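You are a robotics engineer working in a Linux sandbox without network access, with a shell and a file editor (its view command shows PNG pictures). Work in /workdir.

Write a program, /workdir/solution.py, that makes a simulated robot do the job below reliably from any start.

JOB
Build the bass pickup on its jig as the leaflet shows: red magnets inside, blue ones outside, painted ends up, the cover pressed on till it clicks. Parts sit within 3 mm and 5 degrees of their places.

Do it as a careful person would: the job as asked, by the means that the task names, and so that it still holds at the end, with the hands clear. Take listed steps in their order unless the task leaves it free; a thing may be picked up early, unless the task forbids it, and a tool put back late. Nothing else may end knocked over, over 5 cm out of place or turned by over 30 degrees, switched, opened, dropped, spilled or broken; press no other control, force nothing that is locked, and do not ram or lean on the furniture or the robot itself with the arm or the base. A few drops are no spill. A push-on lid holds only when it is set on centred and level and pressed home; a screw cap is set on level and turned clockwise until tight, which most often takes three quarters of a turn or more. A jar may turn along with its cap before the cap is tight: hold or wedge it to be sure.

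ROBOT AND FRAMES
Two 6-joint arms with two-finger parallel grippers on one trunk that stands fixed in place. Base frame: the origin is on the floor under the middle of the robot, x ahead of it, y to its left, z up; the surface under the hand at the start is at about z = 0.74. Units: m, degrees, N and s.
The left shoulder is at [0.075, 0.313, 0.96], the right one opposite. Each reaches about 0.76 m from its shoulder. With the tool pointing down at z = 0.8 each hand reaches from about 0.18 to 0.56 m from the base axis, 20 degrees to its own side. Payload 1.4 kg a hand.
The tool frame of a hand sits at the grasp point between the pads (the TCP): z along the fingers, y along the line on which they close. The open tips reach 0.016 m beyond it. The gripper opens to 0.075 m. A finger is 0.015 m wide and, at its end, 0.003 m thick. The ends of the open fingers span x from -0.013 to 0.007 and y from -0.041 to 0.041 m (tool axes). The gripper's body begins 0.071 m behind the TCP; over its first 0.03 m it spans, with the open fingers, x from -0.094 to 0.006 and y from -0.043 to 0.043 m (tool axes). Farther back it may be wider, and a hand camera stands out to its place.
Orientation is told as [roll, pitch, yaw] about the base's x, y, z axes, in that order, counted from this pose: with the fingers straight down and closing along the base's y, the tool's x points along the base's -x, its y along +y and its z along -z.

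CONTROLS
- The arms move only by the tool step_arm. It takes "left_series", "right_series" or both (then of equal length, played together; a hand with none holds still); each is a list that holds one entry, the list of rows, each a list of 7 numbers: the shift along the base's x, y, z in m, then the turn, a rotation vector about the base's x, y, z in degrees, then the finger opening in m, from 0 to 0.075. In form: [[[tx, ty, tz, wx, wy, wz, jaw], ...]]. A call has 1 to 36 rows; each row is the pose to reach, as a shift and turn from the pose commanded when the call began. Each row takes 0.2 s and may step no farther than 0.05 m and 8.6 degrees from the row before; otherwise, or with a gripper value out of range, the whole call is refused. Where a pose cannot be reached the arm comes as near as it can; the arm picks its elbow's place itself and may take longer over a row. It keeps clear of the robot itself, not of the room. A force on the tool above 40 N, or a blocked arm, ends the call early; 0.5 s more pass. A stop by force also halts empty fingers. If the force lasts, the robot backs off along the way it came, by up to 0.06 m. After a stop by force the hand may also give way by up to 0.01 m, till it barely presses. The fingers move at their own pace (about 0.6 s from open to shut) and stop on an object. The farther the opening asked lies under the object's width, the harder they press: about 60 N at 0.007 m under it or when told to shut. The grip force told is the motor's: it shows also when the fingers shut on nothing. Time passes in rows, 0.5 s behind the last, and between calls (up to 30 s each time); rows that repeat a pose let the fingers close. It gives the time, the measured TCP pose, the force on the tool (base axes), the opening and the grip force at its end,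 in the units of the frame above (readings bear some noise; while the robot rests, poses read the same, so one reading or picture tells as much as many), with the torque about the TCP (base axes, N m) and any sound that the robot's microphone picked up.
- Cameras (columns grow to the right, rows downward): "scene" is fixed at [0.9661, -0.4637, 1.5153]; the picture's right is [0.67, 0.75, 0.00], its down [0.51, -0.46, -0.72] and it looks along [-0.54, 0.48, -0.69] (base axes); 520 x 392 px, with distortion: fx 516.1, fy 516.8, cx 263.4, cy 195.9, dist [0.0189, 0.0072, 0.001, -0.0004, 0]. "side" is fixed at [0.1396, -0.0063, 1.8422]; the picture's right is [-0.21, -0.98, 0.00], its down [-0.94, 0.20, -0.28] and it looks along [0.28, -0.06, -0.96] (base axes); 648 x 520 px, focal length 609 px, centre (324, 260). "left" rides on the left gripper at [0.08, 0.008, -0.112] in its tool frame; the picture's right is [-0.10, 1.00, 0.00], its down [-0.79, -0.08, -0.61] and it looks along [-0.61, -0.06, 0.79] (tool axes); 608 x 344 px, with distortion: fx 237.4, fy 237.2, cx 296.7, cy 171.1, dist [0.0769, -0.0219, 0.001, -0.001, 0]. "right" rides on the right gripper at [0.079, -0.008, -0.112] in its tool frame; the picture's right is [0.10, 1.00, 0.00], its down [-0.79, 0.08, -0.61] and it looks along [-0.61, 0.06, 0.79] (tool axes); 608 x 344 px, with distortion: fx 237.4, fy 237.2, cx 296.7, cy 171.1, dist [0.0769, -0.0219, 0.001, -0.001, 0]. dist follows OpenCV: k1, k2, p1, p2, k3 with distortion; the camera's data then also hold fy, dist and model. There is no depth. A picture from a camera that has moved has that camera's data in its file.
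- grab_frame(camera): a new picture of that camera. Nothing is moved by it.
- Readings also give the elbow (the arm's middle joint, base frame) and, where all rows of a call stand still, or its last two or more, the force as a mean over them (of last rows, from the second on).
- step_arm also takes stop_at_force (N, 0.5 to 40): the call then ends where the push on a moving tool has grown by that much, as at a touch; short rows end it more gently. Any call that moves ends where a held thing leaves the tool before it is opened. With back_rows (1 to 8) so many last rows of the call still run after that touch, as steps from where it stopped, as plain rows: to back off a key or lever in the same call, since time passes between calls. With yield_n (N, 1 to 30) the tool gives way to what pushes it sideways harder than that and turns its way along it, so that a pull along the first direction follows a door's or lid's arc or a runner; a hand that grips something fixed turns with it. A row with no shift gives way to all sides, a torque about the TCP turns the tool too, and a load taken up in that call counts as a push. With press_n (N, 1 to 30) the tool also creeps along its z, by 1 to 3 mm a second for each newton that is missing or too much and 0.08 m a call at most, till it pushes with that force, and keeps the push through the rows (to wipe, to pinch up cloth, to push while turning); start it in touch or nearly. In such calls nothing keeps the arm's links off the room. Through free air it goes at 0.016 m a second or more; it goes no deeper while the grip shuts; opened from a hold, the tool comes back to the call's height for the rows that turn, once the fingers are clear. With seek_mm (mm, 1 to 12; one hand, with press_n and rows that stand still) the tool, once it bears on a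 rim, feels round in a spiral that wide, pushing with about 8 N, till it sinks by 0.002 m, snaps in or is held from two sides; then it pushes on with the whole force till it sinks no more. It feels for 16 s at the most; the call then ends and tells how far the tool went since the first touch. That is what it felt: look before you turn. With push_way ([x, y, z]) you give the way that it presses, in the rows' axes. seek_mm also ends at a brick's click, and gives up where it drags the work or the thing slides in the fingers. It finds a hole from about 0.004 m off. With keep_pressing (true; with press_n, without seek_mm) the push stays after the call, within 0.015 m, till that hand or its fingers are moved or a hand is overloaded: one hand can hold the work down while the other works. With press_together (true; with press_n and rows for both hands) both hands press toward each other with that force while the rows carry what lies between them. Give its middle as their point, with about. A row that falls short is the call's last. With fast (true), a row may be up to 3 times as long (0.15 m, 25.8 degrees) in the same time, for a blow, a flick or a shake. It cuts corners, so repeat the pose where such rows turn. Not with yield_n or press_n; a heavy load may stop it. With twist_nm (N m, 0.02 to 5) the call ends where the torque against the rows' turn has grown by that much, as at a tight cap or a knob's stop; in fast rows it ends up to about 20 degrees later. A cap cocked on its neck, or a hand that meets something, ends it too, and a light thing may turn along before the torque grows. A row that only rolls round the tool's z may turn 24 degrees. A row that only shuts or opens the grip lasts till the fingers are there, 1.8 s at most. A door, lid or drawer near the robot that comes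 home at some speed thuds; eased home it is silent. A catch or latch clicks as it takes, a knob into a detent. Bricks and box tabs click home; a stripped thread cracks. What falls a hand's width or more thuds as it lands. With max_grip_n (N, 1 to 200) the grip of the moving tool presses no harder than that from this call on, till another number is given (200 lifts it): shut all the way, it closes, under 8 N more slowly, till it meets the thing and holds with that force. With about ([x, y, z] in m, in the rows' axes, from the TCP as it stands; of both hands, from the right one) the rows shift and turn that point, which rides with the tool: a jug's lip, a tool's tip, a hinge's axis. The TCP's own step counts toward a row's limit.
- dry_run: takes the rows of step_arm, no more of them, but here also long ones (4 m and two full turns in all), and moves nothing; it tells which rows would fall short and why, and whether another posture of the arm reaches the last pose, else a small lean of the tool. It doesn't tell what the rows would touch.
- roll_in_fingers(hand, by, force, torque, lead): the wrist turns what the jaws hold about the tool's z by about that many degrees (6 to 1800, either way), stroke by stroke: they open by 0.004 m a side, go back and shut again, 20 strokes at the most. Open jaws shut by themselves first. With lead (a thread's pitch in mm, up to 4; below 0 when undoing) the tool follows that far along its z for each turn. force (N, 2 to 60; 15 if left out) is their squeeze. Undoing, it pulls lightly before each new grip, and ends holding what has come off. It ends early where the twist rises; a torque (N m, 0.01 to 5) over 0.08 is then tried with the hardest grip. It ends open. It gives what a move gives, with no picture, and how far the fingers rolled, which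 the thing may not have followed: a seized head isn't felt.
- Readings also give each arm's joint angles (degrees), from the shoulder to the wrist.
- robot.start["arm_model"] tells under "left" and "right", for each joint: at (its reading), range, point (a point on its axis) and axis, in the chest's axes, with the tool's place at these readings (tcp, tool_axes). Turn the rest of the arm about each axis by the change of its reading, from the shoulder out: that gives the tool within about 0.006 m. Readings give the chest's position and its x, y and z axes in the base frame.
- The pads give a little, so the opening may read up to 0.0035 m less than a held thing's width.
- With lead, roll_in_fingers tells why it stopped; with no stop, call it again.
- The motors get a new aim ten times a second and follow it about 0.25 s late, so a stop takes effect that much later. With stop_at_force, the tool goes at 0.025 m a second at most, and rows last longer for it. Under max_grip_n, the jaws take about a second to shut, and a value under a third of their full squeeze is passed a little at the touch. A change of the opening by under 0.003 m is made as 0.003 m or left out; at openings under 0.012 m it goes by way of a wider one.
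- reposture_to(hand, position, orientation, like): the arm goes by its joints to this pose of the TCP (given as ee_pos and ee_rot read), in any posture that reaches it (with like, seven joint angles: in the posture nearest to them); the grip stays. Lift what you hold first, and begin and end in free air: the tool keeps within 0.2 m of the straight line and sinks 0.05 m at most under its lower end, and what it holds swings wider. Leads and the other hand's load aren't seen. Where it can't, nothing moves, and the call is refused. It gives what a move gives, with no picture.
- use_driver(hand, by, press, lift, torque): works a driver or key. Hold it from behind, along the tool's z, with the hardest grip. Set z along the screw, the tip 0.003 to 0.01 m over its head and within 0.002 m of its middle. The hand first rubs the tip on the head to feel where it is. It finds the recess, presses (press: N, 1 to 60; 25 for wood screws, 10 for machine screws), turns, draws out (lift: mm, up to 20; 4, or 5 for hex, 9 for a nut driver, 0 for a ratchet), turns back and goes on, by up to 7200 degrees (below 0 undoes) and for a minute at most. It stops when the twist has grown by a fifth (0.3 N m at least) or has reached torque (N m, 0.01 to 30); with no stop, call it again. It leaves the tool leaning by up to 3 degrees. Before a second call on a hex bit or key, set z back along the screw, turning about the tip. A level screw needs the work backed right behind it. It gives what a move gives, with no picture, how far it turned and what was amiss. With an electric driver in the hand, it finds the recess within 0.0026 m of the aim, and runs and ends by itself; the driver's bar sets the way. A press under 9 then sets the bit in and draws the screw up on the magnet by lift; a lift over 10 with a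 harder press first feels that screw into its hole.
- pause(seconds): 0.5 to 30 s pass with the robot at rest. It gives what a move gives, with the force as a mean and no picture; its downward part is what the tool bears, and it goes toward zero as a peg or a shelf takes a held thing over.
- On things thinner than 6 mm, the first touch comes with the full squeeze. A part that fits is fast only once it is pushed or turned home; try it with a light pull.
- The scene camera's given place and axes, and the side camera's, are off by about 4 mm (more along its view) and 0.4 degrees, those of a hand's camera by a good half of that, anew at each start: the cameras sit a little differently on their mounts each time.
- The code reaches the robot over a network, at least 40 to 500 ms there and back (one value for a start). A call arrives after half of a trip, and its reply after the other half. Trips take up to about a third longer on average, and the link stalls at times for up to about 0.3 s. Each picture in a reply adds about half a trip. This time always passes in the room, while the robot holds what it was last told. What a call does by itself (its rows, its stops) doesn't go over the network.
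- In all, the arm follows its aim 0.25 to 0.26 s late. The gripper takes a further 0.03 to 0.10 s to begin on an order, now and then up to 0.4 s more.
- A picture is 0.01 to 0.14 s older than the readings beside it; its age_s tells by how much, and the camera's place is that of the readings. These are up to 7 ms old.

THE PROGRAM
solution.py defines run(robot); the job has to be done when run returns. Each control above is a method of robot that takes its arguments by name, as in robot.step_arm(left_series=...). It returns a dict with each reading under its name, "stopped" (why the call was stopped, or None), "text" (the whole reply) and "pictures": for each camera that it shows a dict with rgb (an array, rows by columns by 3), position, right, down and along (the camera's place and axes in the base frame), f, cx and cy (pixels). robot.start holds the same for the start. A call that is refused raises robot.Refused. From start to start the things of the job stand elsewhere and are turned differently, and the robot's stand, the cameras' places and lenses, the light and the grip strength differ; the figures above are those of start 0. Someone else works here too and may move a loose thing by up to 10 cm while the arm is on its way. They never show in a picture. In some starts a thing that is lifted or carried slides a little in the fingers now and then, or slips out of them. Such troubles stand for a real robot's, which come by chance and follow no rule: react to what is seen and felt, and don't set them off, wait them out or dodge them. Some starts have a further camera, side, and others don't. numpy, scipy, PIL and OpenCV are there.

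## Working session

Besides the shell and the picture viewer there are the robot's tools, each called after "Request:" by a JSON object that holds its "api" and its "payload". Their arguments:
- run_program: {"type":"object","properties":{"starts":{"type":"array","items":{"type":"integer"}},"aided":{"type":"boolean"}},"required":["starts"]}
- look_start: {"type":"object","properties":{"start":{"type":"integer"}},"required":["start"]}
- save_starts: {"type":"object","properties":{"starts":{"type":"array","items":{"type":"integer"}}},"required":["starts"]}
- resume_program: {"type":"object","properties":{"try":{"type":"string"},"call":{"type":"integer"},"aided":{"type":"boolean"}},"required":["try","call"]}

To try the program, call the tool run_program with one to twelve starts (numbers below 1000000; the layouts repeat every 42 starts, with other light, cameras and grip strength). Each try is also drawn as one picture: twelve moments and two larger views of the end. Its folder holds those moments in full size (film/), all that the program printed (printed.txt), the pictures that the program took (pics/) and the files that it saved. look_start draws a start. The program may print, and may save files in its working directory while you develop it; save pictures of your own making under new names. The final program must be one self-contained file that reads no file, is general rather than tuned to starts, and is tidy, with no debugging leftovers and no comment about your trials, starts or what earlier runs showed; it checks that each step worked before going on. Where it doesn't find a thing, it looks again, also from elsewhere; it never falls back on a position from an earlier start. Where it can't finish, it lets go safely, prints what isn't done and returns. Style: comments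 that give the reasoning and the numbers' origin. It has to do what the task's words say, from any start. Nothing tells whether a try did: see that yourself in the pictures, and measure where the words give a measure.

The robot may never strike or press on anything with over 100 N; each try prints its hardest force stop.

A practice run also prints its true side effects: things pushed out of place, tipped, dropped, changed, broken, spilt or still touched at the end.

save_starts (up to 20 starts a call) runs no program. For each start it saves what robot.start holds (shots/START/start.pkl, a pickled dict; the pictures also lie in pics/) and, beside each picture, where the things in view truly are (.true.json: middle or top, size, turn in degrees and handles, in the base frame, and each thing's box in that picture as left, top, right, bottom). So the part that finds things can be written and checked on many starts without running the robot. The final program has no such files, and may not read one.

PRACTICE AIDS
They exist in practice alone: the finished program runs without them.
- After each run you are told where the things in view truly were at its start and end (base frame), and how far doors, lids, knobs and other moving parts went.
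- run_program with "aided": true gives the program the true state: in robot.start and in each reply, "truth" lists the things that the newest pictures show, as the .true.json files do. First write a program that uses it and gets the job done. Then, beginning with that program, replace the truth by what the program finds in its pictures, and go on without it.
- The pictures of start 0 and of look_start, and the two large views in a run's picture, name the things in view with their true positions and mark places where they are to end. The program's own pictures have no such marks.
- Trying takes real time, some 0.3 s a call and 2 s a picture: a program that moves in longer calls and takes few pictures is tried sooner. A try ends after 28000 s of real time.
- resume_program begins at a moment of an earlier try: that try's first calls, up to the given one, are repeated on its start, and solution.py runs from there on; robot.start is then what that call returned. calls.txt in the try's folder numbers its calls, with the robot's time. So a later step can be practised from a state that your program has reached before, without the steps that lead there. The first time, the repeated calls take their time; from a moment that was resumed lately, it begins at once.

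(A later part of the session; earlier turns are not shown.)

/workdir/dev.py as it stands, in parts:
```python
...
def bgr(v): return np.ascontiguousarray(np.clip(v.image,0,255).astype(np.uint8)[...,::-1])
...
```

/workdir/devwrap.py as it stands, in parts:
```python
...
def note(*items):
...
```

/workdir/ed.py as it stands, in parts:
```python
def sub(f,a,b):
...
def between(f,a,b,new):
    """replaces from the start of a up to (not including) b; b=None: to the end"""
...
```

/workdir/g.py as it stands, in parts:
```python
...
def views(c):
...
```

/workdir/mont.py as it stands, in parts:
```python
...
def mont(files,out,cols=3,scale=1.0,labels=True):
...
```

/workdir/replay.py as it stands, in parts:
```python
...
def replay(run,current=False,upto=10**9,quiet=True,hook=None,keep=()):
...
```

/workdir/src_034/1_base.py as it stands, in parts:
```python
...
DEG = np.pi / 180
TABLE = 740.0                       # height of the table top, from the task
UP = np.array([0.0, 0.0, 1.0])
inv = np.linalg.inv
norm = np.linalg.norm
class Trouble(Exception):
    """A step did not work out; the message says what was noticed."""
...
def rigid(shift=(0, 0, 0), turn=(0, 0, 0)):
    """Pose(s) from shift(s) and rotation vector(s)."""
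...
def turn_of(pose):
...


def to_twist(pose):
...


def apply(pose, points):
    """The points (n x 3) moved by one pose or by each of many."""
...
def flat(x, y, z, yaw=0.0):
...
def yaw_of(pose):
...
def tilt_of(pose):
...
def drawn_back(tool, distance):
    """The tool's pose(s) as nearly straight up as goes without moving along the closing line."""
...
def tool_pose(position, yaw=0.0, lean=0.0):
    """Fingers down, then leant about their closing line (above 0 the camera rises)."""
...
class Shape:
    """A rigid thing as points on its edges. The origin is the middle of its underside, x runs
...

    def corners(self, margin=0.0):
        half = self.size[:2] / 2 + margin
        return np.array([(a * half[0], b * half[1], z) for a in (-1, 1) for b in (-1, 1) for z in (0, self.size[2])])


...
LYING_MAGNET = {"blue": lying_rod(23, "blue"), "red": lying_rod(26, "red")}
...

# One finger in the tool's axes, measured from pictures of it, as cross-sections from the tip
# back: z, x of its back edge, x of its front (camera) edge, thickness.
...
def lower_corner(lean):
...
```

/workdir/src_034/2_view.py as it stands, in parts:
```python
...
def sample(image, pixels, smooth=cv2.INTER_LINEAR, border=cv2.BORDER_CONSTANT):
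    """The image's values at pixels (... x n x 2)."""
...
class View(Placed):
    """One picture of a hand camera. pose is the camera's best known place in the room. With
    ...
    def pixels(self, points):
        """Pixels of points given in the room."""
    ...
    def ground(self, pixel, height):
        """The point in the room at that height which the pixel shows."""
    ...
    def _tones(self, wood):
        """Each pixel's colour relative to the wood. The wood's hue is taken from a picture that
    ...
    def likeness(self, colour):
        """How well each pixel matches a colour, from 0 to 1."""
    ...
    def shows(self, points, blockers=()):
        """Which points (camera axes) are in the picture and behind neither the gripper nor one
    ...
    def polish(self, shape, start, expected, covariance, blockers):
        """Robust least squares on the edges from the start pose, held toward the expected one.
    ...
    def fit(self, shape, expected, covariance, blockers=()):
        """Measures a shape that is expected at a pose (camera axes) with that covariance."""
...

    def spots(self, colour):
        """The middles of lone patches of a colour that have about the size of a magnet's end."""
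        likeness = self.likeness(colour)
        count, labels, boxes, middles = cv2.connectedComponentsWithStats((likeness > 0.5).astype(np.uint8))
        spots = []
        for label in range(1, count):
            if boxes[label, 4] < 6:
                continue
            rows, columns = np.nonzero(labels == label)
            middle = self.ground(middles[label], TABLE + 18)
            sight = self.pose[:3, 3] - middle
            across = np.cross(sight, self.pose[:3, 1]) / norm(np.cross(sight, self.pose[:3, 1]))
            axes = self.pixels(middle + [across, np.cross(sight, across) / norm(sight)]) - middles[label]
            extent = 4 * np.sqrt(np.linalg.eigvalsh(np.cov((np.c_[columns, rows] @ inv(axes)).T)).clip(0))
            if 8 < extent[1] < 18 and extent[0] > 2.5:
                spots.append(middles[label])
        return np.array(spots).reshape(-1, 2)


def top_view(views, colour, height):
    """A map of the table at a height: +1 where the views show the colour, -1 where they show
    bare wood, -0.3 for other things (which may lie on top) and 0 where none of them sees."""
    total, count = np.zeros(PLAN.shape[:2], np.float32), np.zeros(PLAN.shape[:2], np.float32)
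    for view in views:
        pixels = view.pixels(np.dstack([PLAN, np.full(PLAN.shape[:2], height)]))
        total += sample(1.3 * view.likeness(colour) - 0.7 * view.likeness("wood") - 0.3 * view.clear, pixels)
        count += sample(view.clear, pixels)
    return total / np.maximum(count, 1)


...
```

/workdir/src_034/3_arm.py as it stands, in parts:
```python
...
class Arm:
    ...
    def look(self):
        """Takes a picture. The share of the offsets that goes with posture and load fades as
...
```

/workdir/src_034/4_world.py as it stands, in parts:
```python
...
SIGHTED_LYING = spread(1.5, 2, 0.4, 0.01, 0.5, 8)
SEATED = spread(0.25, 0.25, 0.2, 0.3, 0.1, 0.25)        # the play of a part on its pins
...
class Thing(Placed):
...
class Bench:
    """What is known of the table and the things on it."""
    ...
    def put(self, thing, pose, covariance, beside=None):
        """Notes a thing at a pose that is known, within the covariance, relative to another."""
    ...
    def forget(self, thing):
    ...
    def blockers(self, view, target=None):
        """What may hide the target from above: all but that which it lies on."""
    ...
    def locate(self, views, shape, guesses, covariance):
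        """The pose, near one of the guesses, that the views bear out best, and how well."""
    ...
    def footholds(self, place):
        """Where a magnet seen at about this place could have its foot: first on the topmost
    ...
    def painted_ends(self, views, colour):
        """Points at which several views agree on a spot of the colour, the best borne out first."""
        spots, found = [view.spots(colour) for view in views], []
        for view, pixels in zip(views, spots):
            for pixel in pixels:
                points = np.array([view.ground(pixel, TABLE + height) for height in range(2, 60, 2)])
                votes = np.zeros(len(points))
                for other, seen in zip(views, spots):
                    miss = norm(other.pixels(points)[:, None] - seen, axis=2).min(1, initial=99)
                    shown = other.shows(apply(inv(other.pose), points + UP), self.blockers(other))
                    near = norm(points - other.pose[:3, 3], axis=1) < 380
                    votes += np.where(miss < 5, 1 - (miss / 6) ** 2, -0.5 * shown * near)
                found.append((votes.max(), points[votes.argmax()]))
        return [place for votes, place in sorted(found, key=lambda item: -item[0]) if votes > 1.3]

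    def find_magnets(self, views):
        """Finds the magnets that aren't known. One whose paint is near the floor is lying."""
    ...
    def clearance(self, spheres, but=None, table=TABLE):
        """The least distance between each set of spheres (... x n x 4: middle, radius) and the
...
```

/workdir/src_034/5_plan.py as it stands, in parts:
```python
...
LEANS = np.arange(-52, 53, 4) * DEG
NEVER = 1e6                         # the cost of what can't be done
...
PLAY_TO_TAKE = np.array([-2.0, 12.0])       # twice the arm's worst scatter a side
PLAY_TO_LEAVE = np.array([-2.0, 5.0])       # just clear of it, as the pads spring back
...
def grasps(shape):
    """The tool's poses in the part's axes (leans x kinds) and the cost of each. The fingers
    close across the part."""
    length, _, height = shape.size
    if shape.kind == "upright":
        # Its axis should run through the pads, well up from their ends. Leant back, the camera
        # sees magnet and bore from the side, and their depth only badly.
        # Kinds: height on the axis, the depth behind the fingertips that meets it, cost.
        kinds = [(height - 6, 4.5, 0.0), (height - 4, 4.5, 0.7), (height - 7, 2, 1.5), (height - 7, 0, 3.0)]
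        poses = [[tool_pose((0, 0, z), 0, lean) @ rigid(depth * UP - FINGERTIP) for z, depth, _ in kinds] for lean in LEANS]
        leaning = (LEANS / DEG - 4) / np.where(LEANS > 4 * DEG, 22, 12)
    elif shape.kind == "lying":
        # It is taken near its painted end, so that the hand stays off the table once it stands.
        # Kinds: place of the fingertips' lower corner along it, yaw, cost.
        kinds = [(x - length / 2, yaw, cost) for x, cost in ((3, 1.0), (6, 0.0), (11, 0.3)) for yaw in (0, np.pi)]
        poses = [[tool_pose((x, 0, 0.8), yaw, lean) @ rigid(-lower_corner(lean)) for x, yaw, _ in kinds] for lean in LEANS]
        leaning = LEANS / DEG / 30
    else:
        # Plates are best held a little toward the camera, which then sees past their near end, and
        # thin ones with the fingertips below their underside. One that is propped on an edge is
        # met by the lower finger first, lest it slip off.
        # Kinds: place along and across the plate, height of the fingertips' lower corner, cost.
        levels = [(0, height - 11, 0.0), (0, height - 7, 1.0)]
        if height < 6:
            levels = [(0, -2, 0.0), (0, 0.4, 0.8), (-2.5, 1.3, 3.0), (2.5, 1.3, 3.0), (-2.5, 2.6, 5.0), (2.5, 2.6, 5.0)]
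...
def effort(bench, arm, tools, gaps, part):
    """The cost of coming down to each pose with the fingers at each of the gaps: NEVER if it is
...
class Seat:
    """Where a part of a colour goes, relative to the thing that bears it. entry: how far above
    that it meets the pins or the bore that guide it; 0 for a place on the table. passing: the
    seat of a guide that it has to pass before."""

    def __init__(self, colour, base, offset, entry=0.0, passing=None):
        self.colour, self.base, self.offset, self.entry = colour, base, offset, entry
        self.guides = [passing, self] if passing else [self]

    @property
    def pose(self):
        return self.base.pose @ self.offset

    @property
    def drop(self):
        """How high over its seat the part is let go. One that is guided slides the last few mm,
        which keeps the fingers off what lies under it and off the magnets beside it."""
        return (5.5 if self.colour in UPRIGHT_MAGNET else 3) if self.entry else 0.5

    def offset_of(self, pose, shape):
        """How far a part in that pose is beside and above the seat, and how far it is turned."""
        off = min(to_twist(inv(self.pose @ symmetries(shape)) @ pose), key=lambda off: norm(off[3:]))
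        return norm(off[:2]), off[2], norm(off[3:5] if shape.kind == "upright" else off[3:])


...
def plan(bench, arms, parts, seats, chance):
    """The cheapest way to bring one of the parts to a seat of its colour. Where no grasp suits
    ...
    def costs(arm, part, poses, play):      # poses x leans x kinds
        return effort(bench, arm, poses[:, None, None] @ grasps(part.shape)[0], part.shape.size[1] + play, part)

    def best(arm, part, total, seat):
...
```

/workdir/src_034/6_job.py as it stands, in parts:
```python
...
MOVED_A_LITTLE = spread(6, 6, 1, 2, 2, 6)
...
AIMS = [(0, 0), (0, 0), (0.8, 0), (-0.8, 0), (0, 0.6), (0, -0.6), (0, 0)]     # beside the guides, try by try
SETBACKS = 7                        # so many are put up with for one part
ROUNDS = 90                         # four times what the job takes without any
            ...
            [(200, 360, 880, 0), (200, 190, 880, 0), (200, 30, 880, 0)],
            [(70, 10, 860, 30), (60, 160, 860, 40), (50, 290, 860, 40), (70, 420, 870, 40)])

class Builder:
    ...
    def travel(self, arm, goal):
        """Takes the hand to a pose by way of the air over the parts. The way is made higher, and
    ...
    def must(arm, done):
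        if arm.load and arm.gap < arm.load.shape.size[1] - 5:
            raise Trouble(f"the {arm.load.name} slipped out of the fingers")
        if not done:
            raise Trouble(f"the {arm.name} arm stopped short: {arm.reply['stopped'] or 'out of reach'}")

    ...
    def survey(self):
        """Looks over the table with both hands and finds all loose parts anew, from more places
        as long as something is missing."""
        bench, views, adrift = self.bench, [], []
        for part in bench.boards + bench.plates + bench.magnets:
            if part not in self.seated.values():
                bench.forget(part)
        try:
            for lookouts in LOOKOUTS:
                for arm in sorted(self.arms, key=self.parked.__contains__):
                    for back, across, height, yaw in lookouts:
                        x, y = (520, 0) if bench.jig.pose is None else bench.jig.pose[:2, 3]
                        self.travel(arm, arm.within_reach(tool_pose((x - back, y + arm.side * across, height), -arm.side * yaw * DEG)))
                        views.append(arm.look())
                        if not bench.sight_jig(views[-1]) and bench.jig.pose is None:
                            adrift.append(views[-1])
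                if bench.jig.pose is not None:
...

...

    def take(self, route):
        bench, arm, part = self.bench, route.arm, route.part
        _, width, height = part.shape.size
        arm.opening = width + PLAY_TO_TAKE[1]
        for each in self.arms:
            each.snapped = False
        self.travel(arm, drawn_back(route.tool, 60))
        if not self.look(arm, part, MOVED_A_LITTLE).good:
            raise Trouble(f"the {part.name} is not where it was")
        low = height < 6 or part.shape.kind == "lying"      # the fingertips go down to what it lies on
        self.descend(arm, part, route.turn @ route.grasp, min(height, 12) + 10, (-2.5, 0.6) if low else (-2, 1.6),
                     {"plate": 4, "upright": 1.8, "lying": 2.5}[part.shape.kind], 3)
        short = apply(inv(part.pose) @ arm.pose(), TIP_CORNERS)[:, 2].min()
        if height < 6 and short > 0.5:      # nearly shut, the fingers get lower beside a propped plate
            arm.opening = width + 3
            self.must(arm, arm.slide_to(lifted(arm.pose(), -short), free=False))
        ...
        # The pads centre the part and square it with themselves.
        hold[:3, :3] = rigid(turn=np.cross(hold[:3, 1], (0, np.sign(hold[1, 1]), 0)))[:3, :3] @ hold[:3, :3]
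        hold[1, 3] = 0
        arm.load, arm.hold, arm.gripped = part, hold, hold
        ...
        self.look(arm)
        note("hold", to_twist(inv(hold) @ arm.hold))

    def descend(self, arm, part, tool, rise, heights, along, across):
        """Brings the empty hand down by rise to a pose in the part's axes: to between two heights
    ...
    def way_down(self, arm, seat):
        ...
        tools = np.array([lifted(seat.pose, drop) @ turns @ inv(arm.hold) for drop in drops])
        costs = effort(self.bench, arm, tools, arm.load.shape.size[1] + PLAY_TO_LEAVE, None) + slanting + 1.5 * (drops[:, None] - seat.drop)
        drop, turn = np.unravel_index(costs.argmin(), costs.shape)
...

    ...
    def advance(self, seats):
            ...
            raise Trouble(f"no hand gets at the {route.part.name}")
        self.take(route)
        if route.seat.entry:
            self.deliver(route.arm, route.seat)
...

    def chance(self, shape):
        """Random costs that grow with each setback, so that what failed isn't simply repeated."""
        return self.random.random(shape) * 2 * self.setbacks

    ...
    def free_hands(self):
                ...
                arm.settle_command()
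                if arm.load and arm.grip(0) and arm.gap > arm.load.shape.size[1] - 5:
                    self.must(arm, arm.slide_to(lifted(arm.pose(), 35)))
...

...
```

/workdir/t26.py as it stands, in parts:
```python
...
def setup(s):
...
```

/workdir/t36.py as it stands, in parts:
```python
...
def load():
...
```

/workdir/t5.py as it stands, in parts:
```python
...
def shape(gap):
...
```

View /workdir/v/m.png

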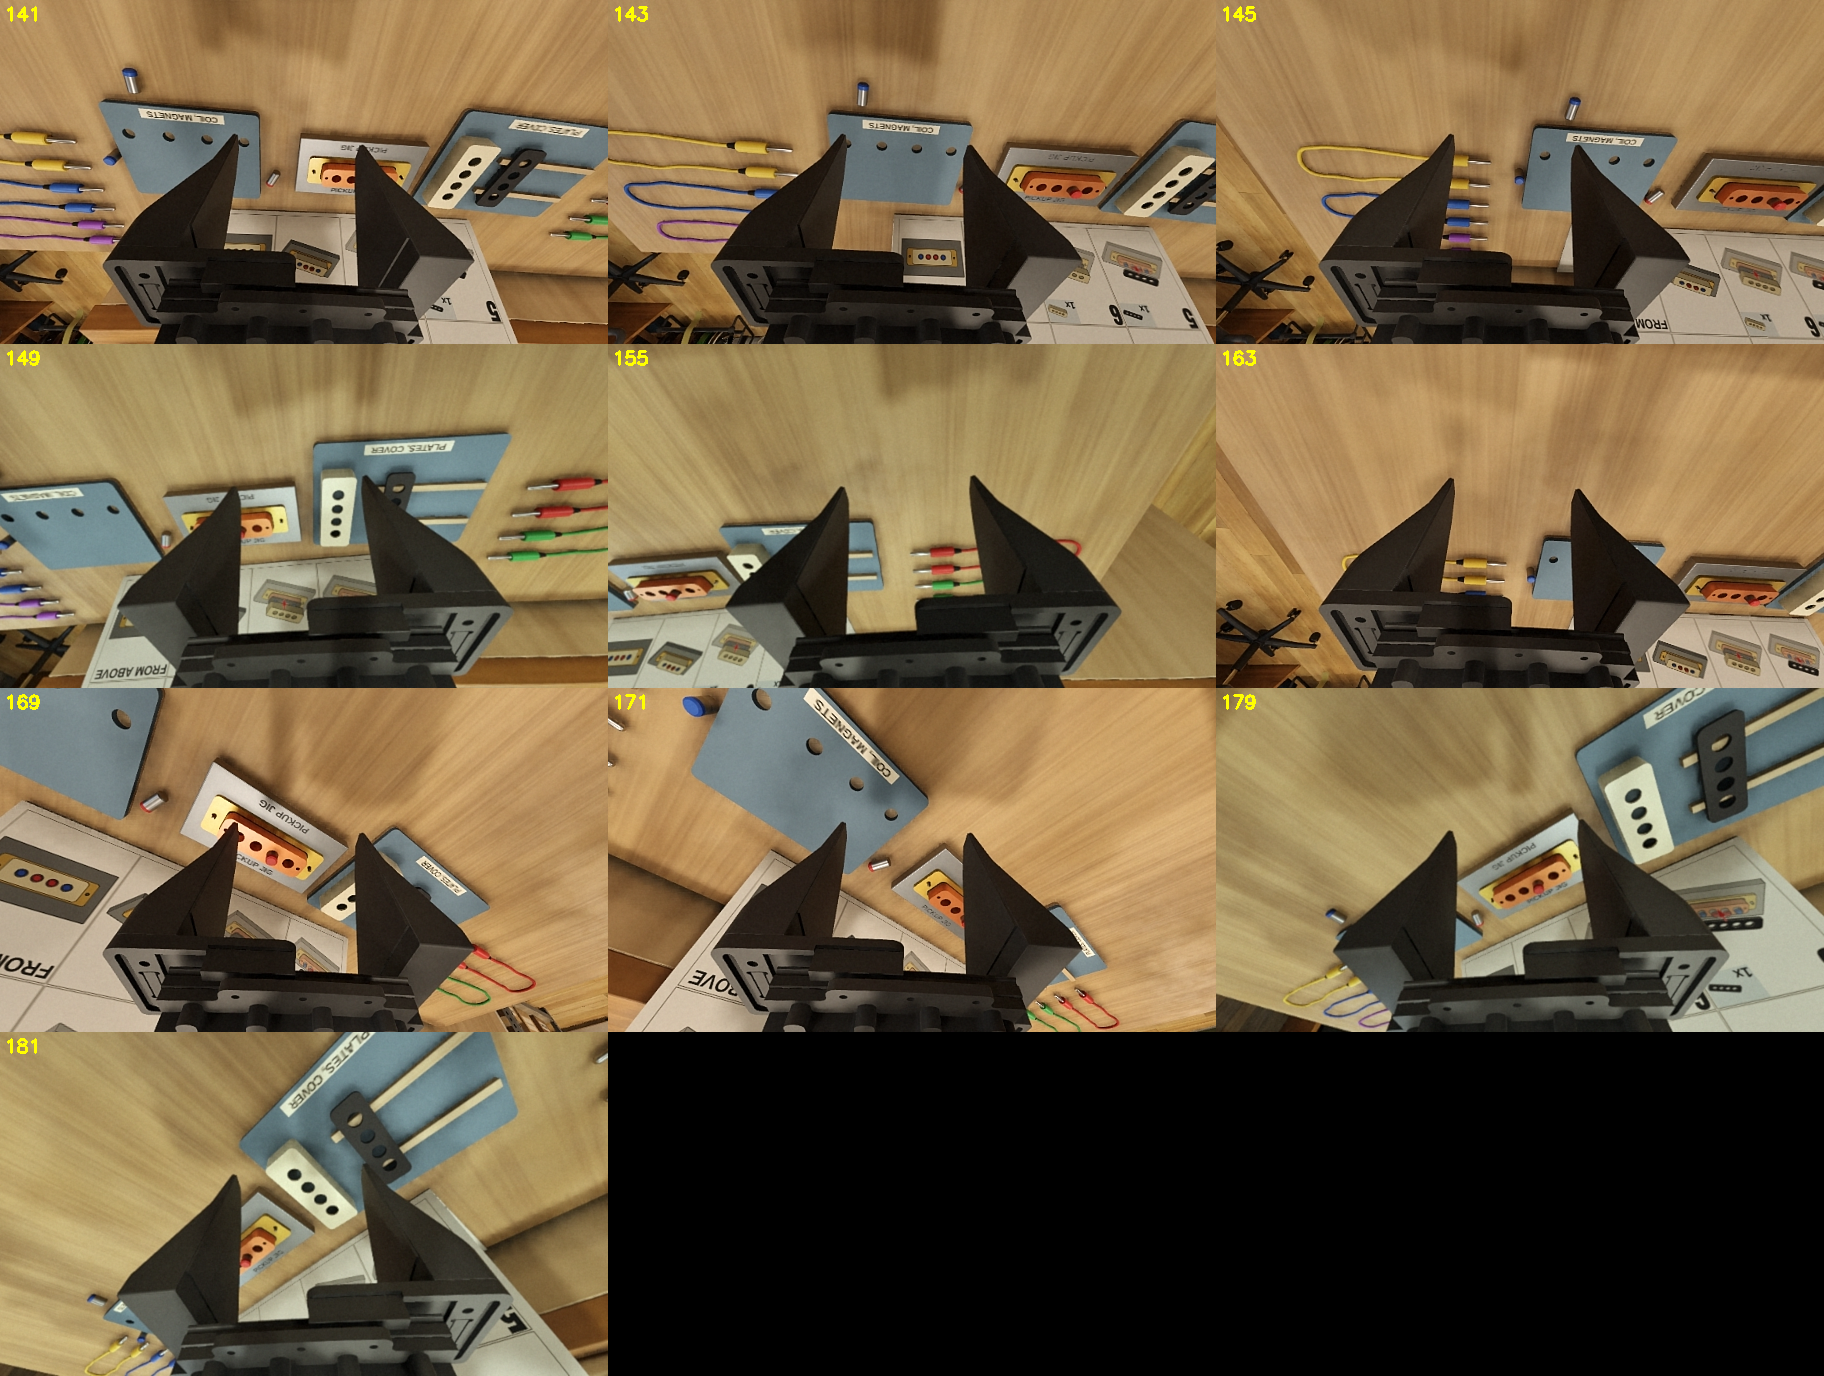

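```bash
cd /workdir && cat > t48.py <<'E'
"""t48.py run call: replays to the survey ending at that call and pickles its views + bench"""
import sys,pickle,numpy as np
from replay import replay
run=sys.argv[1];calls=list(map(int,sys.argv[2:]))
def hook(g):
    o=g['Bench'].find_magnets
    def fm(self,views):
        k=g['_STATE']['calls']
        if k in calls:
            pickle.dump(dict(views=[dict(call=v.call,pose=v.pose,clear=v.clear.astype(np.uint8),wood=v.wood) for v in views],
               things={(t.name,i):(t.pose,t.shape.kind) for i,t in enumerate([self.jig]+self.boards+self.plates+self.magnets)},leaflet=(self.leaflet.pose,self.leaflet.shape.size)),open(f'/workdir/o2/sv_{run}_{k}.pkl','wb'))
        o(self,views)
    g['Bench'].find_magnets=fm
replay(run,upto=max(calls)+1,hook=hook)
E
timeout 560 python3 t48.py 034_start47 153 167 185 251 377 391 409 437 451 469; ls o2 | tail -12
```

```text
o2
```

```bash
cd /workdir && cat dev.py ed.py t26.py; grep -l "slipped out" runs/0[23]*/printed.txt | while read f; do echo $f $(grep -h "slipped out" $f | cut -c14-30); done
```

```text
"""development helpers: loads the src pieces into this namespace"""
import sys,pickle,glob,time,os
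SRC=''.join(open(f).read() for f in sorted(glob.glob('/workdir/src/[0-9]*.py')))
open('/workdir/_all.py','w').write(SRC)
exec(compile(SRC,'/workdir/_all.py','exec'))
from mont import mont
np.set_printoptions(precision=2,suppress=True,linewidth=200)
class Fake:
    def __init__(s,start): s.start=start
def bgr(v): return np.ascontiguousarray(np.clip(v.image,0,255).astype(np.uint8)[...,::-1])
def big(v,k=3): return cv2.resize(bgr(v),None,fx=k,fy=k,interpolation=cv2.INTER_CUBIC)
def dots(im,px,k=3,c=(0,255,0),r=1):
    for p in px:
        if np.isfinite(p).all() and abs(p).max()<5000: cv2.circle(im,tuple(np.round(((p+.5)*k-.5)*16).astype(int)),int(r*16),c,-1,cv2.LINE_AA,4)
note=note_fit=note_swell=lambda *a:None
def sub(f,a,b):
    f=f if '/' in f or f.startswith('dev') else [x for x in __import__('glob').glob('/workdir/src/*') if x.split('/')[-1].startswith(f+'_')][0]
    s=open(f).read(); assert s.count(a)==1,(f,a[:60],s.count(a)); open(f,'w').write(s.replace(a,b))
def between(f,a,b,new):
    """replaces from the start of a up to (not including) b; b=None: to the end"""
    f=f if '/' in f or f.startswith('dev') else [x for x in __import__('glob').glob('/workdir/src/*') if x.split('/')[-1].startswith(f+'_')][0]
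    s=open(f).read(); assert s.count(a)==1,(f,a[:60],s.count(a)); i=s.index(a); j=len(s) if b is None else s.index(b,i+1); open(f,'w').write(s[:i]+new+s[j:])
"""offline planning over all layouts: t26.py [steps] [starts]"""
from dev import *
import dev
TR=pickle.load(open('truth.pkl','rb'))
def describe(r):
    T=r.tool;tip=point(r.grasp,FINGERTIP)
    return (f"{r.arm.name[0]}{min(r.cost,99):.1f} l{np.arcsin(-r.grasp[0,2]*np.sign(r.grasp[1,1]))/DEG:.0f} x{tip[0]:.0f} z{tip[2]-7.5*abs(r.grasp[0,2]):.1f}"+(f" y{tip[1]:.0f}" if abs(tip[1])>.3 else "")+(f" r{np.arcsin(r.grasp[2,1])/DEG:.0f}" if abs(r.grasp[2,1])>.01 else "")+("" if r.seat.entry else " REST"))
def setup(s):
    b=Builder(Fake(pickle.load(open(f'shots/{s}/start.pkl','rb'))));B=b.bench;P=TR[s]
    for t in [B.jig]+B.boards+B.plates:B.put(t,P[t.name].copy(),SEATED)
    M=list(P['magnets'])
    for m in B.magnets:
        k=[i for i,x in enumerate(M) if x[0]==m.shape.colour][0];c,ly,Q=M.pop(k);B.put(m,Q,SEATED)
        if ly:m.shape=LYING_MAGNET[c];m.pose=flat(*point(Q,(0,0,11.5))[:2],TABLE,np.arctan2(-Q[1,2],-Q[0,2]))
    x,y=P['jig'][:2,3]
    B.leaflet=Thing('l',Shape((150,440,320),None));B.leaflet.pose=rigid((x+90,y,TABLE),(0,26*DEG,0))@rigid((75,0,0))
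    return b
def play(s,steps):
    b=setup(s);B=b.bench;out=[]
    for name,seats in b.steps.items():
        for _ in range(12):
            free=[x for x in seats if x not in b.seated]
            if not free:break
            parts=[p for p in B.plates+B.magnets if p not in b.seated.values() and any(x.colour==p.shape.colour for x in free)]
            if name[0:3] in steps:
                r=plan(B,b.arms,parts,free,lambda sh:0);out.append(f"{r.part.shape.colour[:3]} {describe(r)}")
                if not r.seat.entry and r.cost<NEVER:
                    P=r.seat.pose;out[-1]+=f" {P[0,3]:.0f},{P[1,3]:.0f} y{np.arctan2(-P[0,1],P[1,1])/DEG:.0f}"
                    if tilt_of(P)>1:r.part.shape=UPRIGHT_MAGNET[r.part.shape.colour];P=rigid(P[:3,3]);out[-1]+=" STAND"
                    B.put(r.part,P,SEATED);continue
                part=r.part
            else:part=parts[0]
            seat=r.seat if name[0:3] in steps and r.seat.entry else [x for x in free if x.colour==part.shape.colour][0]
            part.shape=UPRIGHT_MAGNET.get(part.shape.colour,part.shape);part.pose=seat.pose;b.seat(part,seat)
    return out
if __name__=='__main__':
    steps=sys.argv[1];S=[int(a) for a in sys.argv[2:]] or range(42)
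    for s in S:print(s,' | '.join(play(s,steps)),flush=True)
runs/026_start22/printed.txt coil slipped out red magnet slippe
runs/026_start3/printed.txt baseplate slipped
runs/026_start4/printed.txt baseplate slipped
runs/027_start20/printed.txt top plate slipped
runs/027_start22/printed.txt cover slipped out
runs/027_start29/printed.txt blue magnet slipp
runs/027_start3/printed.txt coil slipped out
runs/027_start38/printed.txt baseplate slipped blue magnet slipp
runs/030_start64/printed.txt coil slipped out
runs/031_start49/printed.txt baseplate slipped baseplate slipped
runs/032_start33/printed.txt coil slipped out
runs/032_start35/printed.txt baseplate slipped
runs/032_start65/printed.txt baseplate slipped coil slipped out
runs/034_start47/printed.txt red magnet slippe
```

```bash
cd /workdir && mkdir -p sv && sed -i 's#/workdir/o2/#/workdir/sv/#' t48.py && timeout 560 python3 t48.py 034_start47 153 167 185 251 377 391 409 437 451 469; ls sv
```

```text
sv_034_start47_153.pkl
sv_034_start47_167.pkl
sv_034_start47_185.pkl
sv_034_start47_251.pkl
sv_034_start47_377.pkl
sv_034_start47_391.pkl
sv_034_start47_409.pkl
sv_034_start47_437.pkl
sv_034_start47_451.pkl
sv_034_start47_469.pkl
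```

```bash
cd /workdir && cat > svl.py <<'E'
"""loads a pickled survey (t48.py) into a Bench and Views of the present src"""
from dev import *
_logs={}
def load_survey(f):
    D=pickle.load(open(f,'rb'));run='_'.join(f.split('/')[-1].split('_')[1:3])
    if run not in _logs:_logs.clear();_logs[run]=pickle.load(open(f'/workdir/runs/{run}/log.pkl','rb'))
    L=_logs[run];B=Bench();views=[]
    for (name,i),(pose,kind) in D['things'].items():
        t=([B.jig]+B.boards+B.plates+B.magnets)[i]
        if pose is not None:B.put(t,pose,SEATED)
    B.leaflet=Thing('leaflet',Shape(D['leaflet'][1],None));B.put(B.leaflet,D['leaflet'][0],SEATED)
    for d in D['views']:
        p=list(L[d['call']][2]['pictures'].values())[0];v=View(dict(p,rgb=cv2.imdecode(p['rgb'],1)),None,d['wood'])
        v.clear=d['clear'].astype(np.float32);v.slopes*=v.clear[...,None];v.tones,_=v._tones(d['wood']);v.pose=d['pose'];v.call=d['call'];views.append(v)
    return B,views
E
cat > t49.py <<'E'
from svl import *
B,V=load_survey('sv/sv_034_start47_469.pkl')
ims=[]
for P in ([509.5,-212.4,748],[449.6,317,748]):
    for v in V:
        px=v.pixels([P])[0]
        if v.shows(apply(inv(v.pose),[P]))[0]:
            like=cv2.cvtColor((v.likeness('red')*255).astype(np.uint8),cv2.COLOR_GRAY2BGR)
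            c=[cv2.resize(cv2.getRectSubPix(i,(40,40),tuple(map(float,px))),None,fx=4,fy=4,interpolation=cv2.INTER_NEAREST) for i in (bgr(v),like)]
            im=np.vstack(c);s=v.spots('red');d=norm(s-px,axis=1).min(initial=99)
            cv2.putText(im,f"{v.call} d{d:.0f} {norm(v.pose[:3,3]-P):.0f}",(2,14),0,.45,(0,255,255),1);ims.append(im)
mont(ims,'v/m.png',11,1)
print(B.painted_ends(V,'red')[:12])
E
python3 t49.py
```

```text
[array([ 465.49, -124.75,  774.  ]), array([ 464.58, -125.15,  774.  ]), array([ 465.31, -124.41,  774.  ]), array([ 464.58, -124.34,  774.  ]), array([ 465.89, -124.7 ,  774.  ]), array([ 464.28, -125.7 ,  776.  ]), array([ 466.1 , -125.92,  774.  ]), array([ 465.99, -126.54,  774.  ]), array([ 466.08, -123.93,  772.  ]), array([466.19, -85.47, 784.  ]), array([465.79, -85.98, 784.  ]), array([466.54, -85.78, 784.  ])]
```

View /workdir/v/m.png

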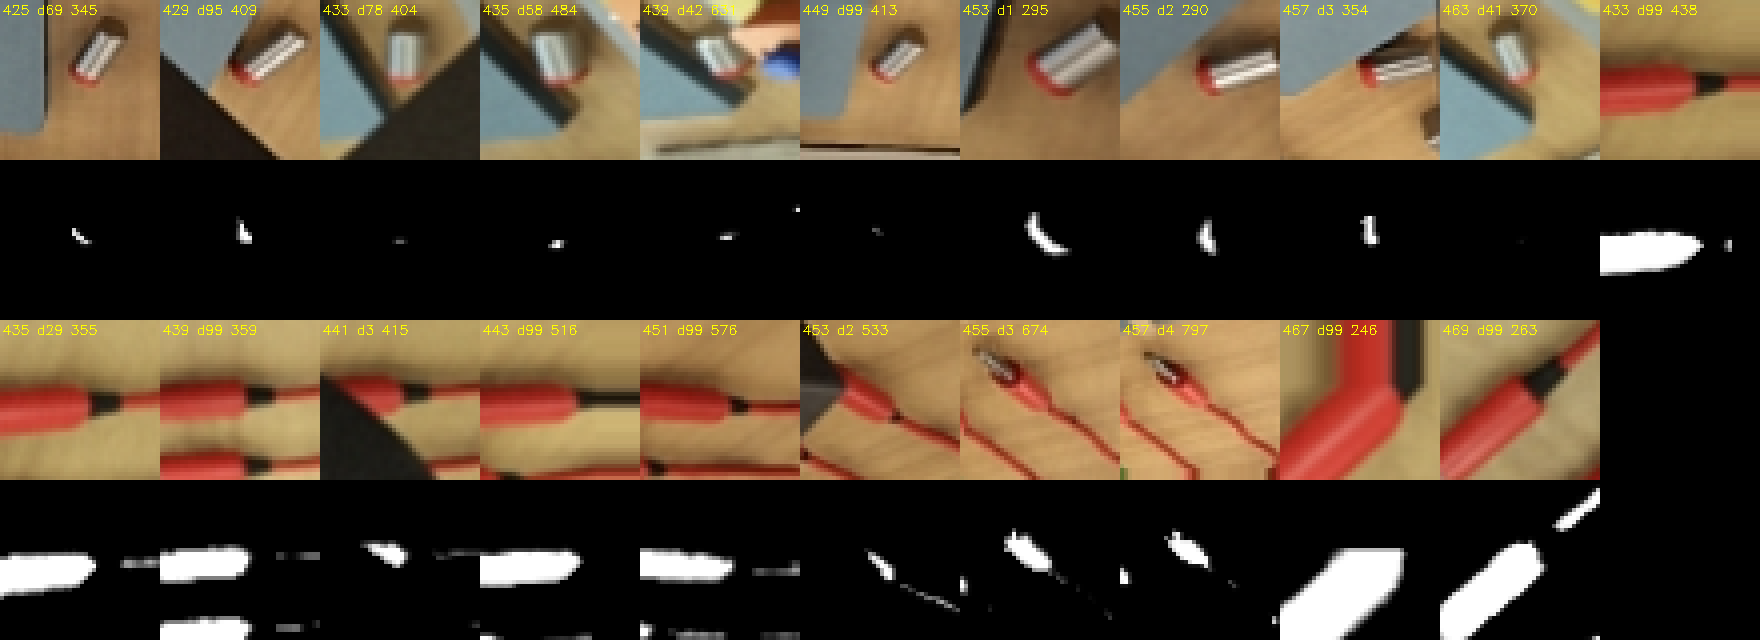

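```bash
cd /workdir && cat > t50.py <<'E'
from svl import *
for f in sorted(glob.glob('sv/sv_034_start47_*')):
    B,V=load_survey(f);t0=time.time()
    E=B.painted_ends(V,'red');P=np.array([509.5,-212.4,748])
    near=[e for e in E if norm((e-P)[:2])<10]
    out=[]
    for place in near[:2] or [P]:
        guesses=[flat(*place[:2],TABLE,yaw)@flat(11,0,0) for yaw in np.arange(0,360,30)*DEG]
        pose,s=B.locate(V,LYING_MAGNET['red'],guesses,SIGHTED_LYING);out.append((place.round(),round(s,2),None if pose is None else round(yaw_of(pose)/DEG)))
    T=flat(497.3,-207.2,TABLE,155*DEG);fs=[]
    for v in V:
        e=inv(v.pose)@T;fit=v.polish(LYING_MAGNET['red'],e,e,SIGHTED_LYING,B.blockers(v))
        if fit.seen>.5:fs.append(f"{norm(e[:3,3]):.0f}:{fit.edges:.2f}/{fit.colour:.2f}")
    print(f[-7:-4],len(V),len(E),len(near),out,*fs,f"{time.time()-t0:.0f}s")
E
timeout 550 python3 t50.py
```

```text
153 6 4 0 [(array([ 510., -212.,  748.]), np.float64(0.61), -178)] 346:0.75/0.04 409:0.86/0.67 398:0.63/0.00 478:0.65/0.03 2s
167 12 11 0 [(array([ 510., -212.,  748.]), np.float64(0.82), 145)] 346:0.77/0.04 409:0.88/0.67 398:0.63/0.00 479:0.63/0.03 622:0.55/0.09 409:0.91/0.07 3s
185 20 24 4 [(array([ 507., -212.,  748.]), np.float64(1.2), 156), (array([ 508., -212.,  748.]), np.float64(1.18), 156)] 346:0.77/0.04 409:0.86/0.67 398:0.67/0.00 479:0.63/0.03 623:0.55/0.10 410:0.92/0.07 293:0.68/0.67 294:0.88/0.60 358:0.94/0.64 367:0.85/0.00 7s
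251 6 6 2 [(array([ 507., -212.,  748.]), np.float64(0.59), 154), (array([ 509., -212.,  748.]), np.float64(0.69), -174)] 344:0.75/0.07 411:0.90/0.50 398:0.67/0.01 478:0.59/0.08 5s
377 6 10 0 [(array([ 510., -212.,  748.]), np.float64(0.58), 135)] 343:0.77/0.07 411:0.84/0.52 399:0.64/0.08 479:0.70/0.25 2s
391 12 21 0 [(array([ 510., -212.,  748.]), np.float64(0.77), 154)] 343:0.75/0.07 411:0.84/0.52 399:0.65/0.07 479:0.70/0.25 622:0.70/0.00 501:0.85/0.00 411:0.87/0.11 3s
409 20 33 4 [(array([ 508., -212.,  748.]), np.float64(1.19), 155), (array([ 506., -213.,  748.]), np.float64(1.19), 155)] 343:0.75/0.07 411:0.84/0.53 399:0.64/0.07 479:0.70/0.25 622:0.70/0.00 501:0.88/0.00 411:0.86/0.07 294:0.68/0.66 291:0.82/0.58 358:0.90/0.91 366:0.83/0.00 6s
437 6 10 0 [(array([ 510., -212.,  748.]), np.float64(0.68), 152)] 343:0.75/0.06 410:0.91/0.37 399:0.68/0.14 479:0.72/0.14 3s
451 12 20 0 [(array([ 510., -212.,  748.]), np.float64(0.9), 152)] 343:0.75/0.06 410:0.91/0.37 399:0.62/0.13 479:0.74/0.14 624:0.47/0.12 409:0.72/0.03 3s
469 20 35 3 [(array([ 508., -211.,  748.]), np.float64(1.19), 157), (array([ 508., -212.,  748.]), np.float64(1.23), 157)] 343:0.77/0.06 410:0.91/0.37 399:0.68/0.14 479:0.74/0.14 624:0.50/0.12 409:0.85/0.02 294:0.68/0.61 292:0.84/0.49 358:0.89/0.71 365:0.83/0.01 6s
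```

```bash
cd /workdir && cat > mk_sv.sh <<'E'
#!/bin/bash
# mk_sv.sh prefix: pickles the first survey of each run
for d in runs/$1*; do r=$(basename $d); k=$(grep -m1 " survey" $d/notes.txt | sed -E 's/\[([0-9]+)\].*/\1/'); [ -f sv/sv_${r}_$k.pkl ] || python3 t48.py $r $k; done
E
chmod +x mk_sv.sh; (timeout 570 ./mk_sv.sh 031 ; timeout 200 ./mk_sv.sh 030) & (timeout 280 ./mk_sv.sh 032; timeout 280 ./mk_sv.sh 034); wait; ls sv | wc -l
```

```text
56
```

```bash
cd /workdir && cat > t51.py <<'E'
"""magnets found in all pickled surveys"""
from svl import *
out={}
for f in sorted(glob.glob('sv/sv_*')):
    B,V=load_survey(f);B.find_magnets(V)
    out[f]=[(m.shape.colour,m.shape.kind,None if m.pose is None else m.pose[:3,3].round()) for m in B.magnets]
    print(f[6:-4],*[f"{c[0]}{k[0]}{p}" for c,k,p in out[f]],flush=True)
E
timeout 560 python3 t51.py > v/before.txt; cat v/before.txt | grep -c None; python3 - <<'E'
from ed import *
between('2','    def spots(self, colour):','\n\ndef top_view','''    def spots(self, colour):
        """The middles of lone patches of a colour that have about the size of a magnet's end, and
        a mask of those that are twice as long: the patch plugs nearby have the magnets' colours."""
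        likeness = self.likeness(colour)
        count, labels, boxes, middles = cv2.connectedComponentsWithStats((likeness > 0.5).astype(np.uint8))
        spots, streaks = [], []
        for label in range(1, count):
            if boxes[label, 4] < 6:
                continue
            rows, columns = np.nonzero(labels == label)
            middle = self.ground(middles[label], TABLE + 18)
            sight = self.pose[:3, 3] - middle
            across = np.cross(sight, self.pose[:3, 1]) / norm(np.cross(sight, self.pose[:3, 1]))
            axes = self.pixels(middle + [across, np.cross(sight, across) / norm(sight)]) - middles[label]
            extent = 4 * np.sqrt(np.linalg.eigvalsh(np.cov((np.c_[columns, rows] @ inv(axes)).T)).clip(0))
            if 8 < extent[1] < 18 and extent[0] > 2.5:
                spots.append(middles[label])
            elif extent[1] > 24:
                streaks.append(label)
        return np.array(spots).reshape(-1, 2), cv2.dilate(np.float32(np.isin(labels, streaks)), np.ones((3, 3)))
''')
between('4','        spots, found = [view.spots(colour)','        return [place for votes','''        patched, found = [(view, *view.spots(colour)) for view in views], []
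        for view, spots, _ in patched:
            for spot in spots:
                points = np.array([view.ground(spot, TABLE + height) for height in range(2, 60, 2)])
                votes = np.zeros(len(points))
                for other, seen, streaks in patched:
                    pixels = other.pixels(points)
                    miss = norm(pixels[:, None] - seen, axis=2).min(1, initial=99)
                    shown = other.shows(apply(inv(other.pose), points + UP), self.blockers(other))
                    near = norm(points - other.pose[:3, 3], axis=1) < 380
                    votes += np.where(miss < 5, 1 - (miss / 6) ** 2, -shown * (0.5 * near + sample(streaks, pixels)))
                found.append((votes.max(), points[votes.argmax()]))
''')
sub('4','-shown * (0.5 * near + sample(streaks, pixels))','shown * (-0.5 * near - sample(streaks, pixels))')
E
timeout 560 python3 t51.py > v/after.txt; diff v/before.txt v/after.txt
```

```text
6
49c49
< 034_start47_469 bu[465. -66. 761.] ru[466. -85. 761.] rl[451. 306. 740.] bu[ 466. -124.  761.]
---
> 034_start47_469 bu[465. -66. 761.] ru[466. -85. 761.] rl[ 497. -207.  740.] bu[ 466. -124.  761.]
```

```bash
cd /workdir && python3 - <<'E'
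from ed import *
between('5','''        # It is taken near its painted end, so''','''        leaning = LEANS / DEG / 30''','''        # It is best taken near its painted end, so that the hand stays off the table once it stands.
        # Where it has rolled against something, the fingers close on its two ends instead.
        # Kinds: place of the grip along and across it, yaw, cost.
        kinds = [(x - length / 2, 0, yaw, cost) for x, cost in ((3, 1.0), (6, 0.0), (11, 0.3), (length - 6, 1.0)) for yaw in (0, np.pi)]
        kinds += [(0, y, yaw, 2 + abs(y) / 2) for y in (-4, 0, 4) for yaw in (-np.pi / 2, np.pi / 2)]
        # Leant, the fingertips' lower corner is the middle of the grip; upright, it is half their width aside.
        corners = [tool_pose((np.interp(lean / DEG, (-36, 0, 1, 36), (0, -7.5, 7.5, 0)), 0, 0), 0, lean) @ rigid(-lower_corner(lean)) for lean in LEANS]
        poses = [[flat(x, y, 0.8, yaw) @ corner for x, y, yaw, _ in kinds] for corner in corners]
''')
sub('5','''    """The tool's poses in the part's axes (leans x kinds) and the cost of each. The fingers
    close across the part."""''','''    """The tool's poses in the part's axes (leans x kinds) and the cost of each."""''')
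sub('5','''        return effort(bench, arm, poses[:, None, None] @ grasps(part.shape)[0], part.shape.size[1] + play, part)
''','''        tools, widths = poses[:, None, None] @ grasps(part.shape)[0], part.shape.width_in(grasps(part.shape)[0][0])
        table = np.empty(tools.shape[:3])
        for width in set(widths):
            table[:, :, widths == width] = effort(bench, arm, tools[:, :, widths == width], width + play, part)
        return table
''')
sub('1','''    def corners(self, margin=0.0):''','''    def width_in(self, grasp):
        """Its size along the line on which the fingers close, with the tool at that pose in its axes."""
        return self.size[np.abs(grasp[..., :3, 1]).argmax(-1)]

    def corners(self, margin=0.0):''')
sub('3','''    @property
    def weight(self):''','''    @property
    def load_width(self):
        return self.load.shape.width_in(inv(self.hold))

    @property
    def weight(self):''')
sub('6','if arm.load and arm.gap < arm.load.shape.size[1] - 5:','if arm.load and arm.gap < arm.load_width - 5:')
sub('6','arm.load.shape.size[1] + PLAY_TO_LEAVE','arm.load_width + PLAY_TO_LEAVE')
sub('6','arm.gap > arm.load.shape.size[1] - 5','arm.gap > arm.load_width - 5')
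between('6','    def take(self, route):','        low = height < 6','''    def take(self, route):
        """Picks a part up. Returns False, with the hand still over it, if from nearby the part
        turns out to lie so differently that its route should be planned anew."""
        bench, arm, part, planned = self.bench, route.arm, route.part, route.tool
        width, height = part.shape.width_in(route.grasp), part.shape.size[2]
        arm.opening = width + PLAY_TO_TAKE[1]
        for each in self.arms:
            each.snapped = False
        self.travel(arm, drawn_back(planned, 60))
        if not self.look(arm, part, MOVED_A_LITTLE).good:
            raise Trouble(f"the {part.name} is not where it was")
        if norm((route.tool - planned)[:3, 3]) > 8 or norm(turn_of(inv(planned) @ route.tool)) > 8 * DEG:
            note("replan", to_twist(inv(planned) @ route.tool))
            return False
''')
sub('6','''        hold[:3, :3] = rigid(turn=np.cross(hold[:3, 1], (0, np.sign(hold[1, 1]), 0)))[:3, :3] @ hold[:3, :3]
''','''        across = hold[:3, np.abs(hold[1, :3]).argmax()]
        hold[:3, :3] = rigid(turn=np.cross(across, (0, np.sign(across[1]), 0)))[:3, :3] @ hold[:3, :3]
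''')
sub('6','''        note("hold", to_twist(inv(hold) @ arm.hold))
''','''        note("hold", to_twist(inv(hold) @ arm.hold))
        return True
''')
sub('6','''        self.take(route)
        if route.seat.entry:''','''        if not self.take(route):
            return
        if route.seat.entry:''')
sub('6','''            [(70, 10, 860, 30), (60, 160, 860, 40), (50, 290, 860, 40), (70, 420, 870, 40)])''','''            [(70, 10, 860, 30), (60, 160, 860, 40), (50, 290, 860, 40), (70, 420, 870, 40)],
            [(50, 340, 850, -50), (50, 200, 850, -50), (60, 70, 850, -50), (170, 70, 850, -70)])''')
sub('6','''                        x, y = (520, 0) if bench.jig.pose is None else bench.jig.pose[:2, 3]
''','''                        x, y = ((520, 0) if bench.jig.pose is None else bench.jig.pose[:2, 3]) - 3 * self.chance(2)
''')
sub('6','''        """Random costs that grow with each setback, so that what failed isn't simply repeated."""
        return self.random.random(shape) * 2 * self.setbacks''','''        """Random numbers that grow with each setback, so that what failed isn't simply repeated."""
        return self.random.random(shape) * 2 * min(self.setbacks, 5)''')
sub('6','SETBACKS = 7  ','SETBACKS = 10 ')
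E
grep -n "size\[1\]" src/*; sed -n '/def grasps/,/return np.array(poses)/p' src/5_plan.py
cat > t52.py <<'E'
"""offline planning for magnets dropped at random places: t52.py count seed"""
from t26 import *
rng=np.random.default_rng(int(sys.argv[2]));bad=0
for n in range(int(sys.argv[1])):
    s=int(rng.integers(42));b=setup(s);B=b.bench
    for part,seat in zip(B.plates[:2],[b.steps['baseplate'][0],b.steps['coil'][0]]):part.pose=seat.pose;b.seated[seat]=part;B.put(part,seat.pose,SEATED)
    m=B.magnets[int(rng.integers(4))];m.shape=LYING_MAGNET[m.shape.colour];L=m.shape.size[0];x0,y0=B.jig.pose[:2,3]
    for o in B.magnets:
        if o is not m and o.shape.kind=='lying':B.forget(o)
    def free(P):
        sp=np.c_[apply(P,[(x,0,6) for x in np.linspace(-L/2+2,L/2-2,5)]),np.full(5,6)]
        return B.clearance(sp[None],m,table=0)[0]>-.05
    while True:
        place=np.array([x0+rng.uniform(-130,70),y0+rng.uniform(-300,60),800]);B.forget(m);z=B.footholds(place)[0][2];m.pose=flat(*place[:2],z,rng.uniform(0,2*np.pi));B.put(m,m.pose,SEATED)
        if free(m.pose):break
    for _ in range(int(rng.uniform(0,100)) if z==TABLE else 0):     # rolls
        if not free(m.pose@flat(0,1,0)):break
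        m.pose=m.pose@flat(0,1,0)
    out=[f"{s} {(m.pose-B.jig.pose)[:3,3].round()} x{m.pose[0,3]:.0f} yaw{yaw_of(m.pose)/DEG:.0f}"];t0=time.time()
    for _ in range(4):
        r=plan(B,b.arms,[m],b.steps['magnets'],lambda sh:0);out.append(f"{r.arm.name[0]}{min(r.cost,99):.1f} l{np.arcsin(-r.grasp[2,2]*0+np.hypot(*r.grasp[:2,2]))/DEG:.0f}"+(' X' if abs(r.grasp[0,1])>.7 else ''))
        if r.cost>=NEVER:bad+=1;out.append('FAIL');break
        P=r.seat.pose
        if tilt_of(P)>1:break
        B.put(m,P,SEATED)
    print(*out,f"{time.time()-t0:.0f}s",sep=' | ',flush=True)
print('bad',bad)
E
(timeout 500 python3 t52.py 45 1 > v/a.txt &  timeout 500 python3 t52.py 45 2 > v/b.txt; wait); cat v/a.txt v/b.txt | grep -E "FAIL|X|bad|Error"; cat v/a.txt v/b.txt | wc -l; head -8 v/a.txt
```

```text
def grasps(shape):
    """The tool's poses in the part's axes (leans x kinds) and the cost of each."""
    length, _, height = shape.size
    if shape.kind == "upright":
        # Its axis should run through the pads, well up from their ends. Leant back, the camera
        # sees magnet and bore from the side, and their depth only badly.
        # Kinds: height on the axis, the depth behind the fingertips that meets it, cost.
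        kinds = [(height - 6, 4.5, 0.0), (height - 4, 4.5, 0.7), (height - 7, 2, 1.5), (height - 7, 0, 3.0)]
        poses = [[tool_pose((0, 0, z), 0, lean) @ rigid(depth * UP - FINGERTIP) for z, depth, _ in kinds] for lean in LEANS]
        leaning = (LEANS / DEG - 4) / np.where(LEANS > 4 * DEG, 22, 12)
    elif shape.kind == "lying":
        # It is best taken near its painted end, so that the hand stays off the table once it stands.
        # Where it has rolled against something, the fingers close on its two ends instead.
        # Kinds: place of the grip along and across it, yaw, cost.
        kinds = [(x - length / 2, 0, yaw, cost) for x, cost in ((3, 1.0), (6, 0.0), (11, 0.3), (length - 6, 1.0)) for yaw in (0, np.pi)]
        kinds += [(0, y, yaw, 2 + abs(y) / 2) for y in (-4, 0, 4) for yaw in (-np.pi / 2, np.pi / 2)]
        # Leant, the fingertips' lower corner is the middle of the grip; upright, it is half their width aside.
        corners = [tool_pose((np.interp(lean / DEG, (-36, 0, 1, 36), (0, -7.5, 7.5, 0)), 0, 0), 0, lean) @ rigid(-lower_corner(lean)) for lean in LEANS]
        poses = [[flat(x, y, 0.8, yaw) @ corner for x, y, yaw, _ in kinds] for corner in corners]
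        leaning = LEANS / DEG / 30
    else:
        # Plates are best held a little toward the camera, which then sees past their near end, and
        # thin ones with the fingertips below their underside. One that is propped on an edge is
        # met by the lower finger first, lest it slip off.
        # Kinds: place along and across the plate, height of the fingertips' lower corner, cost.
        levels = [(0, height - 11, 0.0), (0, height - 7, 1.0)]
        if height < 6:
            levels = [(0, -2, 0.0), (0, 0.4, 0.8), (-2.5, 1.3, 3.0), (2.5, 1.3, 3.0), (-2.5, 2.6, 5.0), (2.5, 2.6, 5.0)]
        kinds = [(x, y, z, cost + more) for x, cost in ((-10, 0), (-18, 0.4), (-2, 0.5), (8, 1.5), (-27, 2.5), (20, 4)) for y, z, more in levels]
        poses = [[tool_pose((x, y, z + 7.5 * abs(np.sin(lean))), 0, lean) @ rigid(-FINGERTIP) for x, y, z, _ in kinds] for lean in LEANS]
        leaning = LEANS / DEG / (14 if height < 6 else 20)
    return np.array(poses), np.array(kinds)[:, -1] + leaning[:, None] ** 2
30 [ 42. -90.   0.] x512 yaw42 | r9.7 l8 X | l1.1 l32 | 19s
24 [ 34. -54.  15.] x554 yaw-77 | r8.4 l20 X | l0.9 l28 | 24s
41 [-54. -58.   0.] x416 yaw-70 | l99.0 l28 | FAIL | 17s
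12 [ -79. -156.    0.] x391 yaw-119 | l99.0 l28 | FAIL | 15s
28 [ -78. -144.    0.] x442 yaw-119 | r12.9 l0 X | l1.1 l32 | 22s
20 [ -75. -131.    0.] x495 yaw-65 | l99.0 l32 | FAIL | 15s
2 [ -71. -128.    0.] x499 yaw-116 | r10.6 l0 X | l1.1 l32 | 22s
9 [-52. -59.   0.] x468 yaw-96 | l99.0 l32 | FAIL | 17s
78
19 [  60. -248.   12.] x580 yaw-18 | r1.4 l36 | 4s
10 [ -20. -290.   12.] x450 yaw-89 | r0.9 l28 | 4s
35 [-107.  -31.    0.] x413 yaw109 | r1.4 l36 | 5s
41 [ -49. -227.   12.] x421 yaw94 | r1.4 l36 | 4s
0 [ 69. -65.   0.] x589 yaw-165 | r7.0 l28 | r1.1 l32 | 20s
30 [ 42. -90.   0.] x512 yaw42 | r9.7 l8 X | l1.1 l32 | 19s
19 [-7. 30. 35.] x513 yaw14 | l1.4 l36 | 4s
30 [ -38. -278.   12.] x432 yaw-129 | r0.9 l28 | 4s
```

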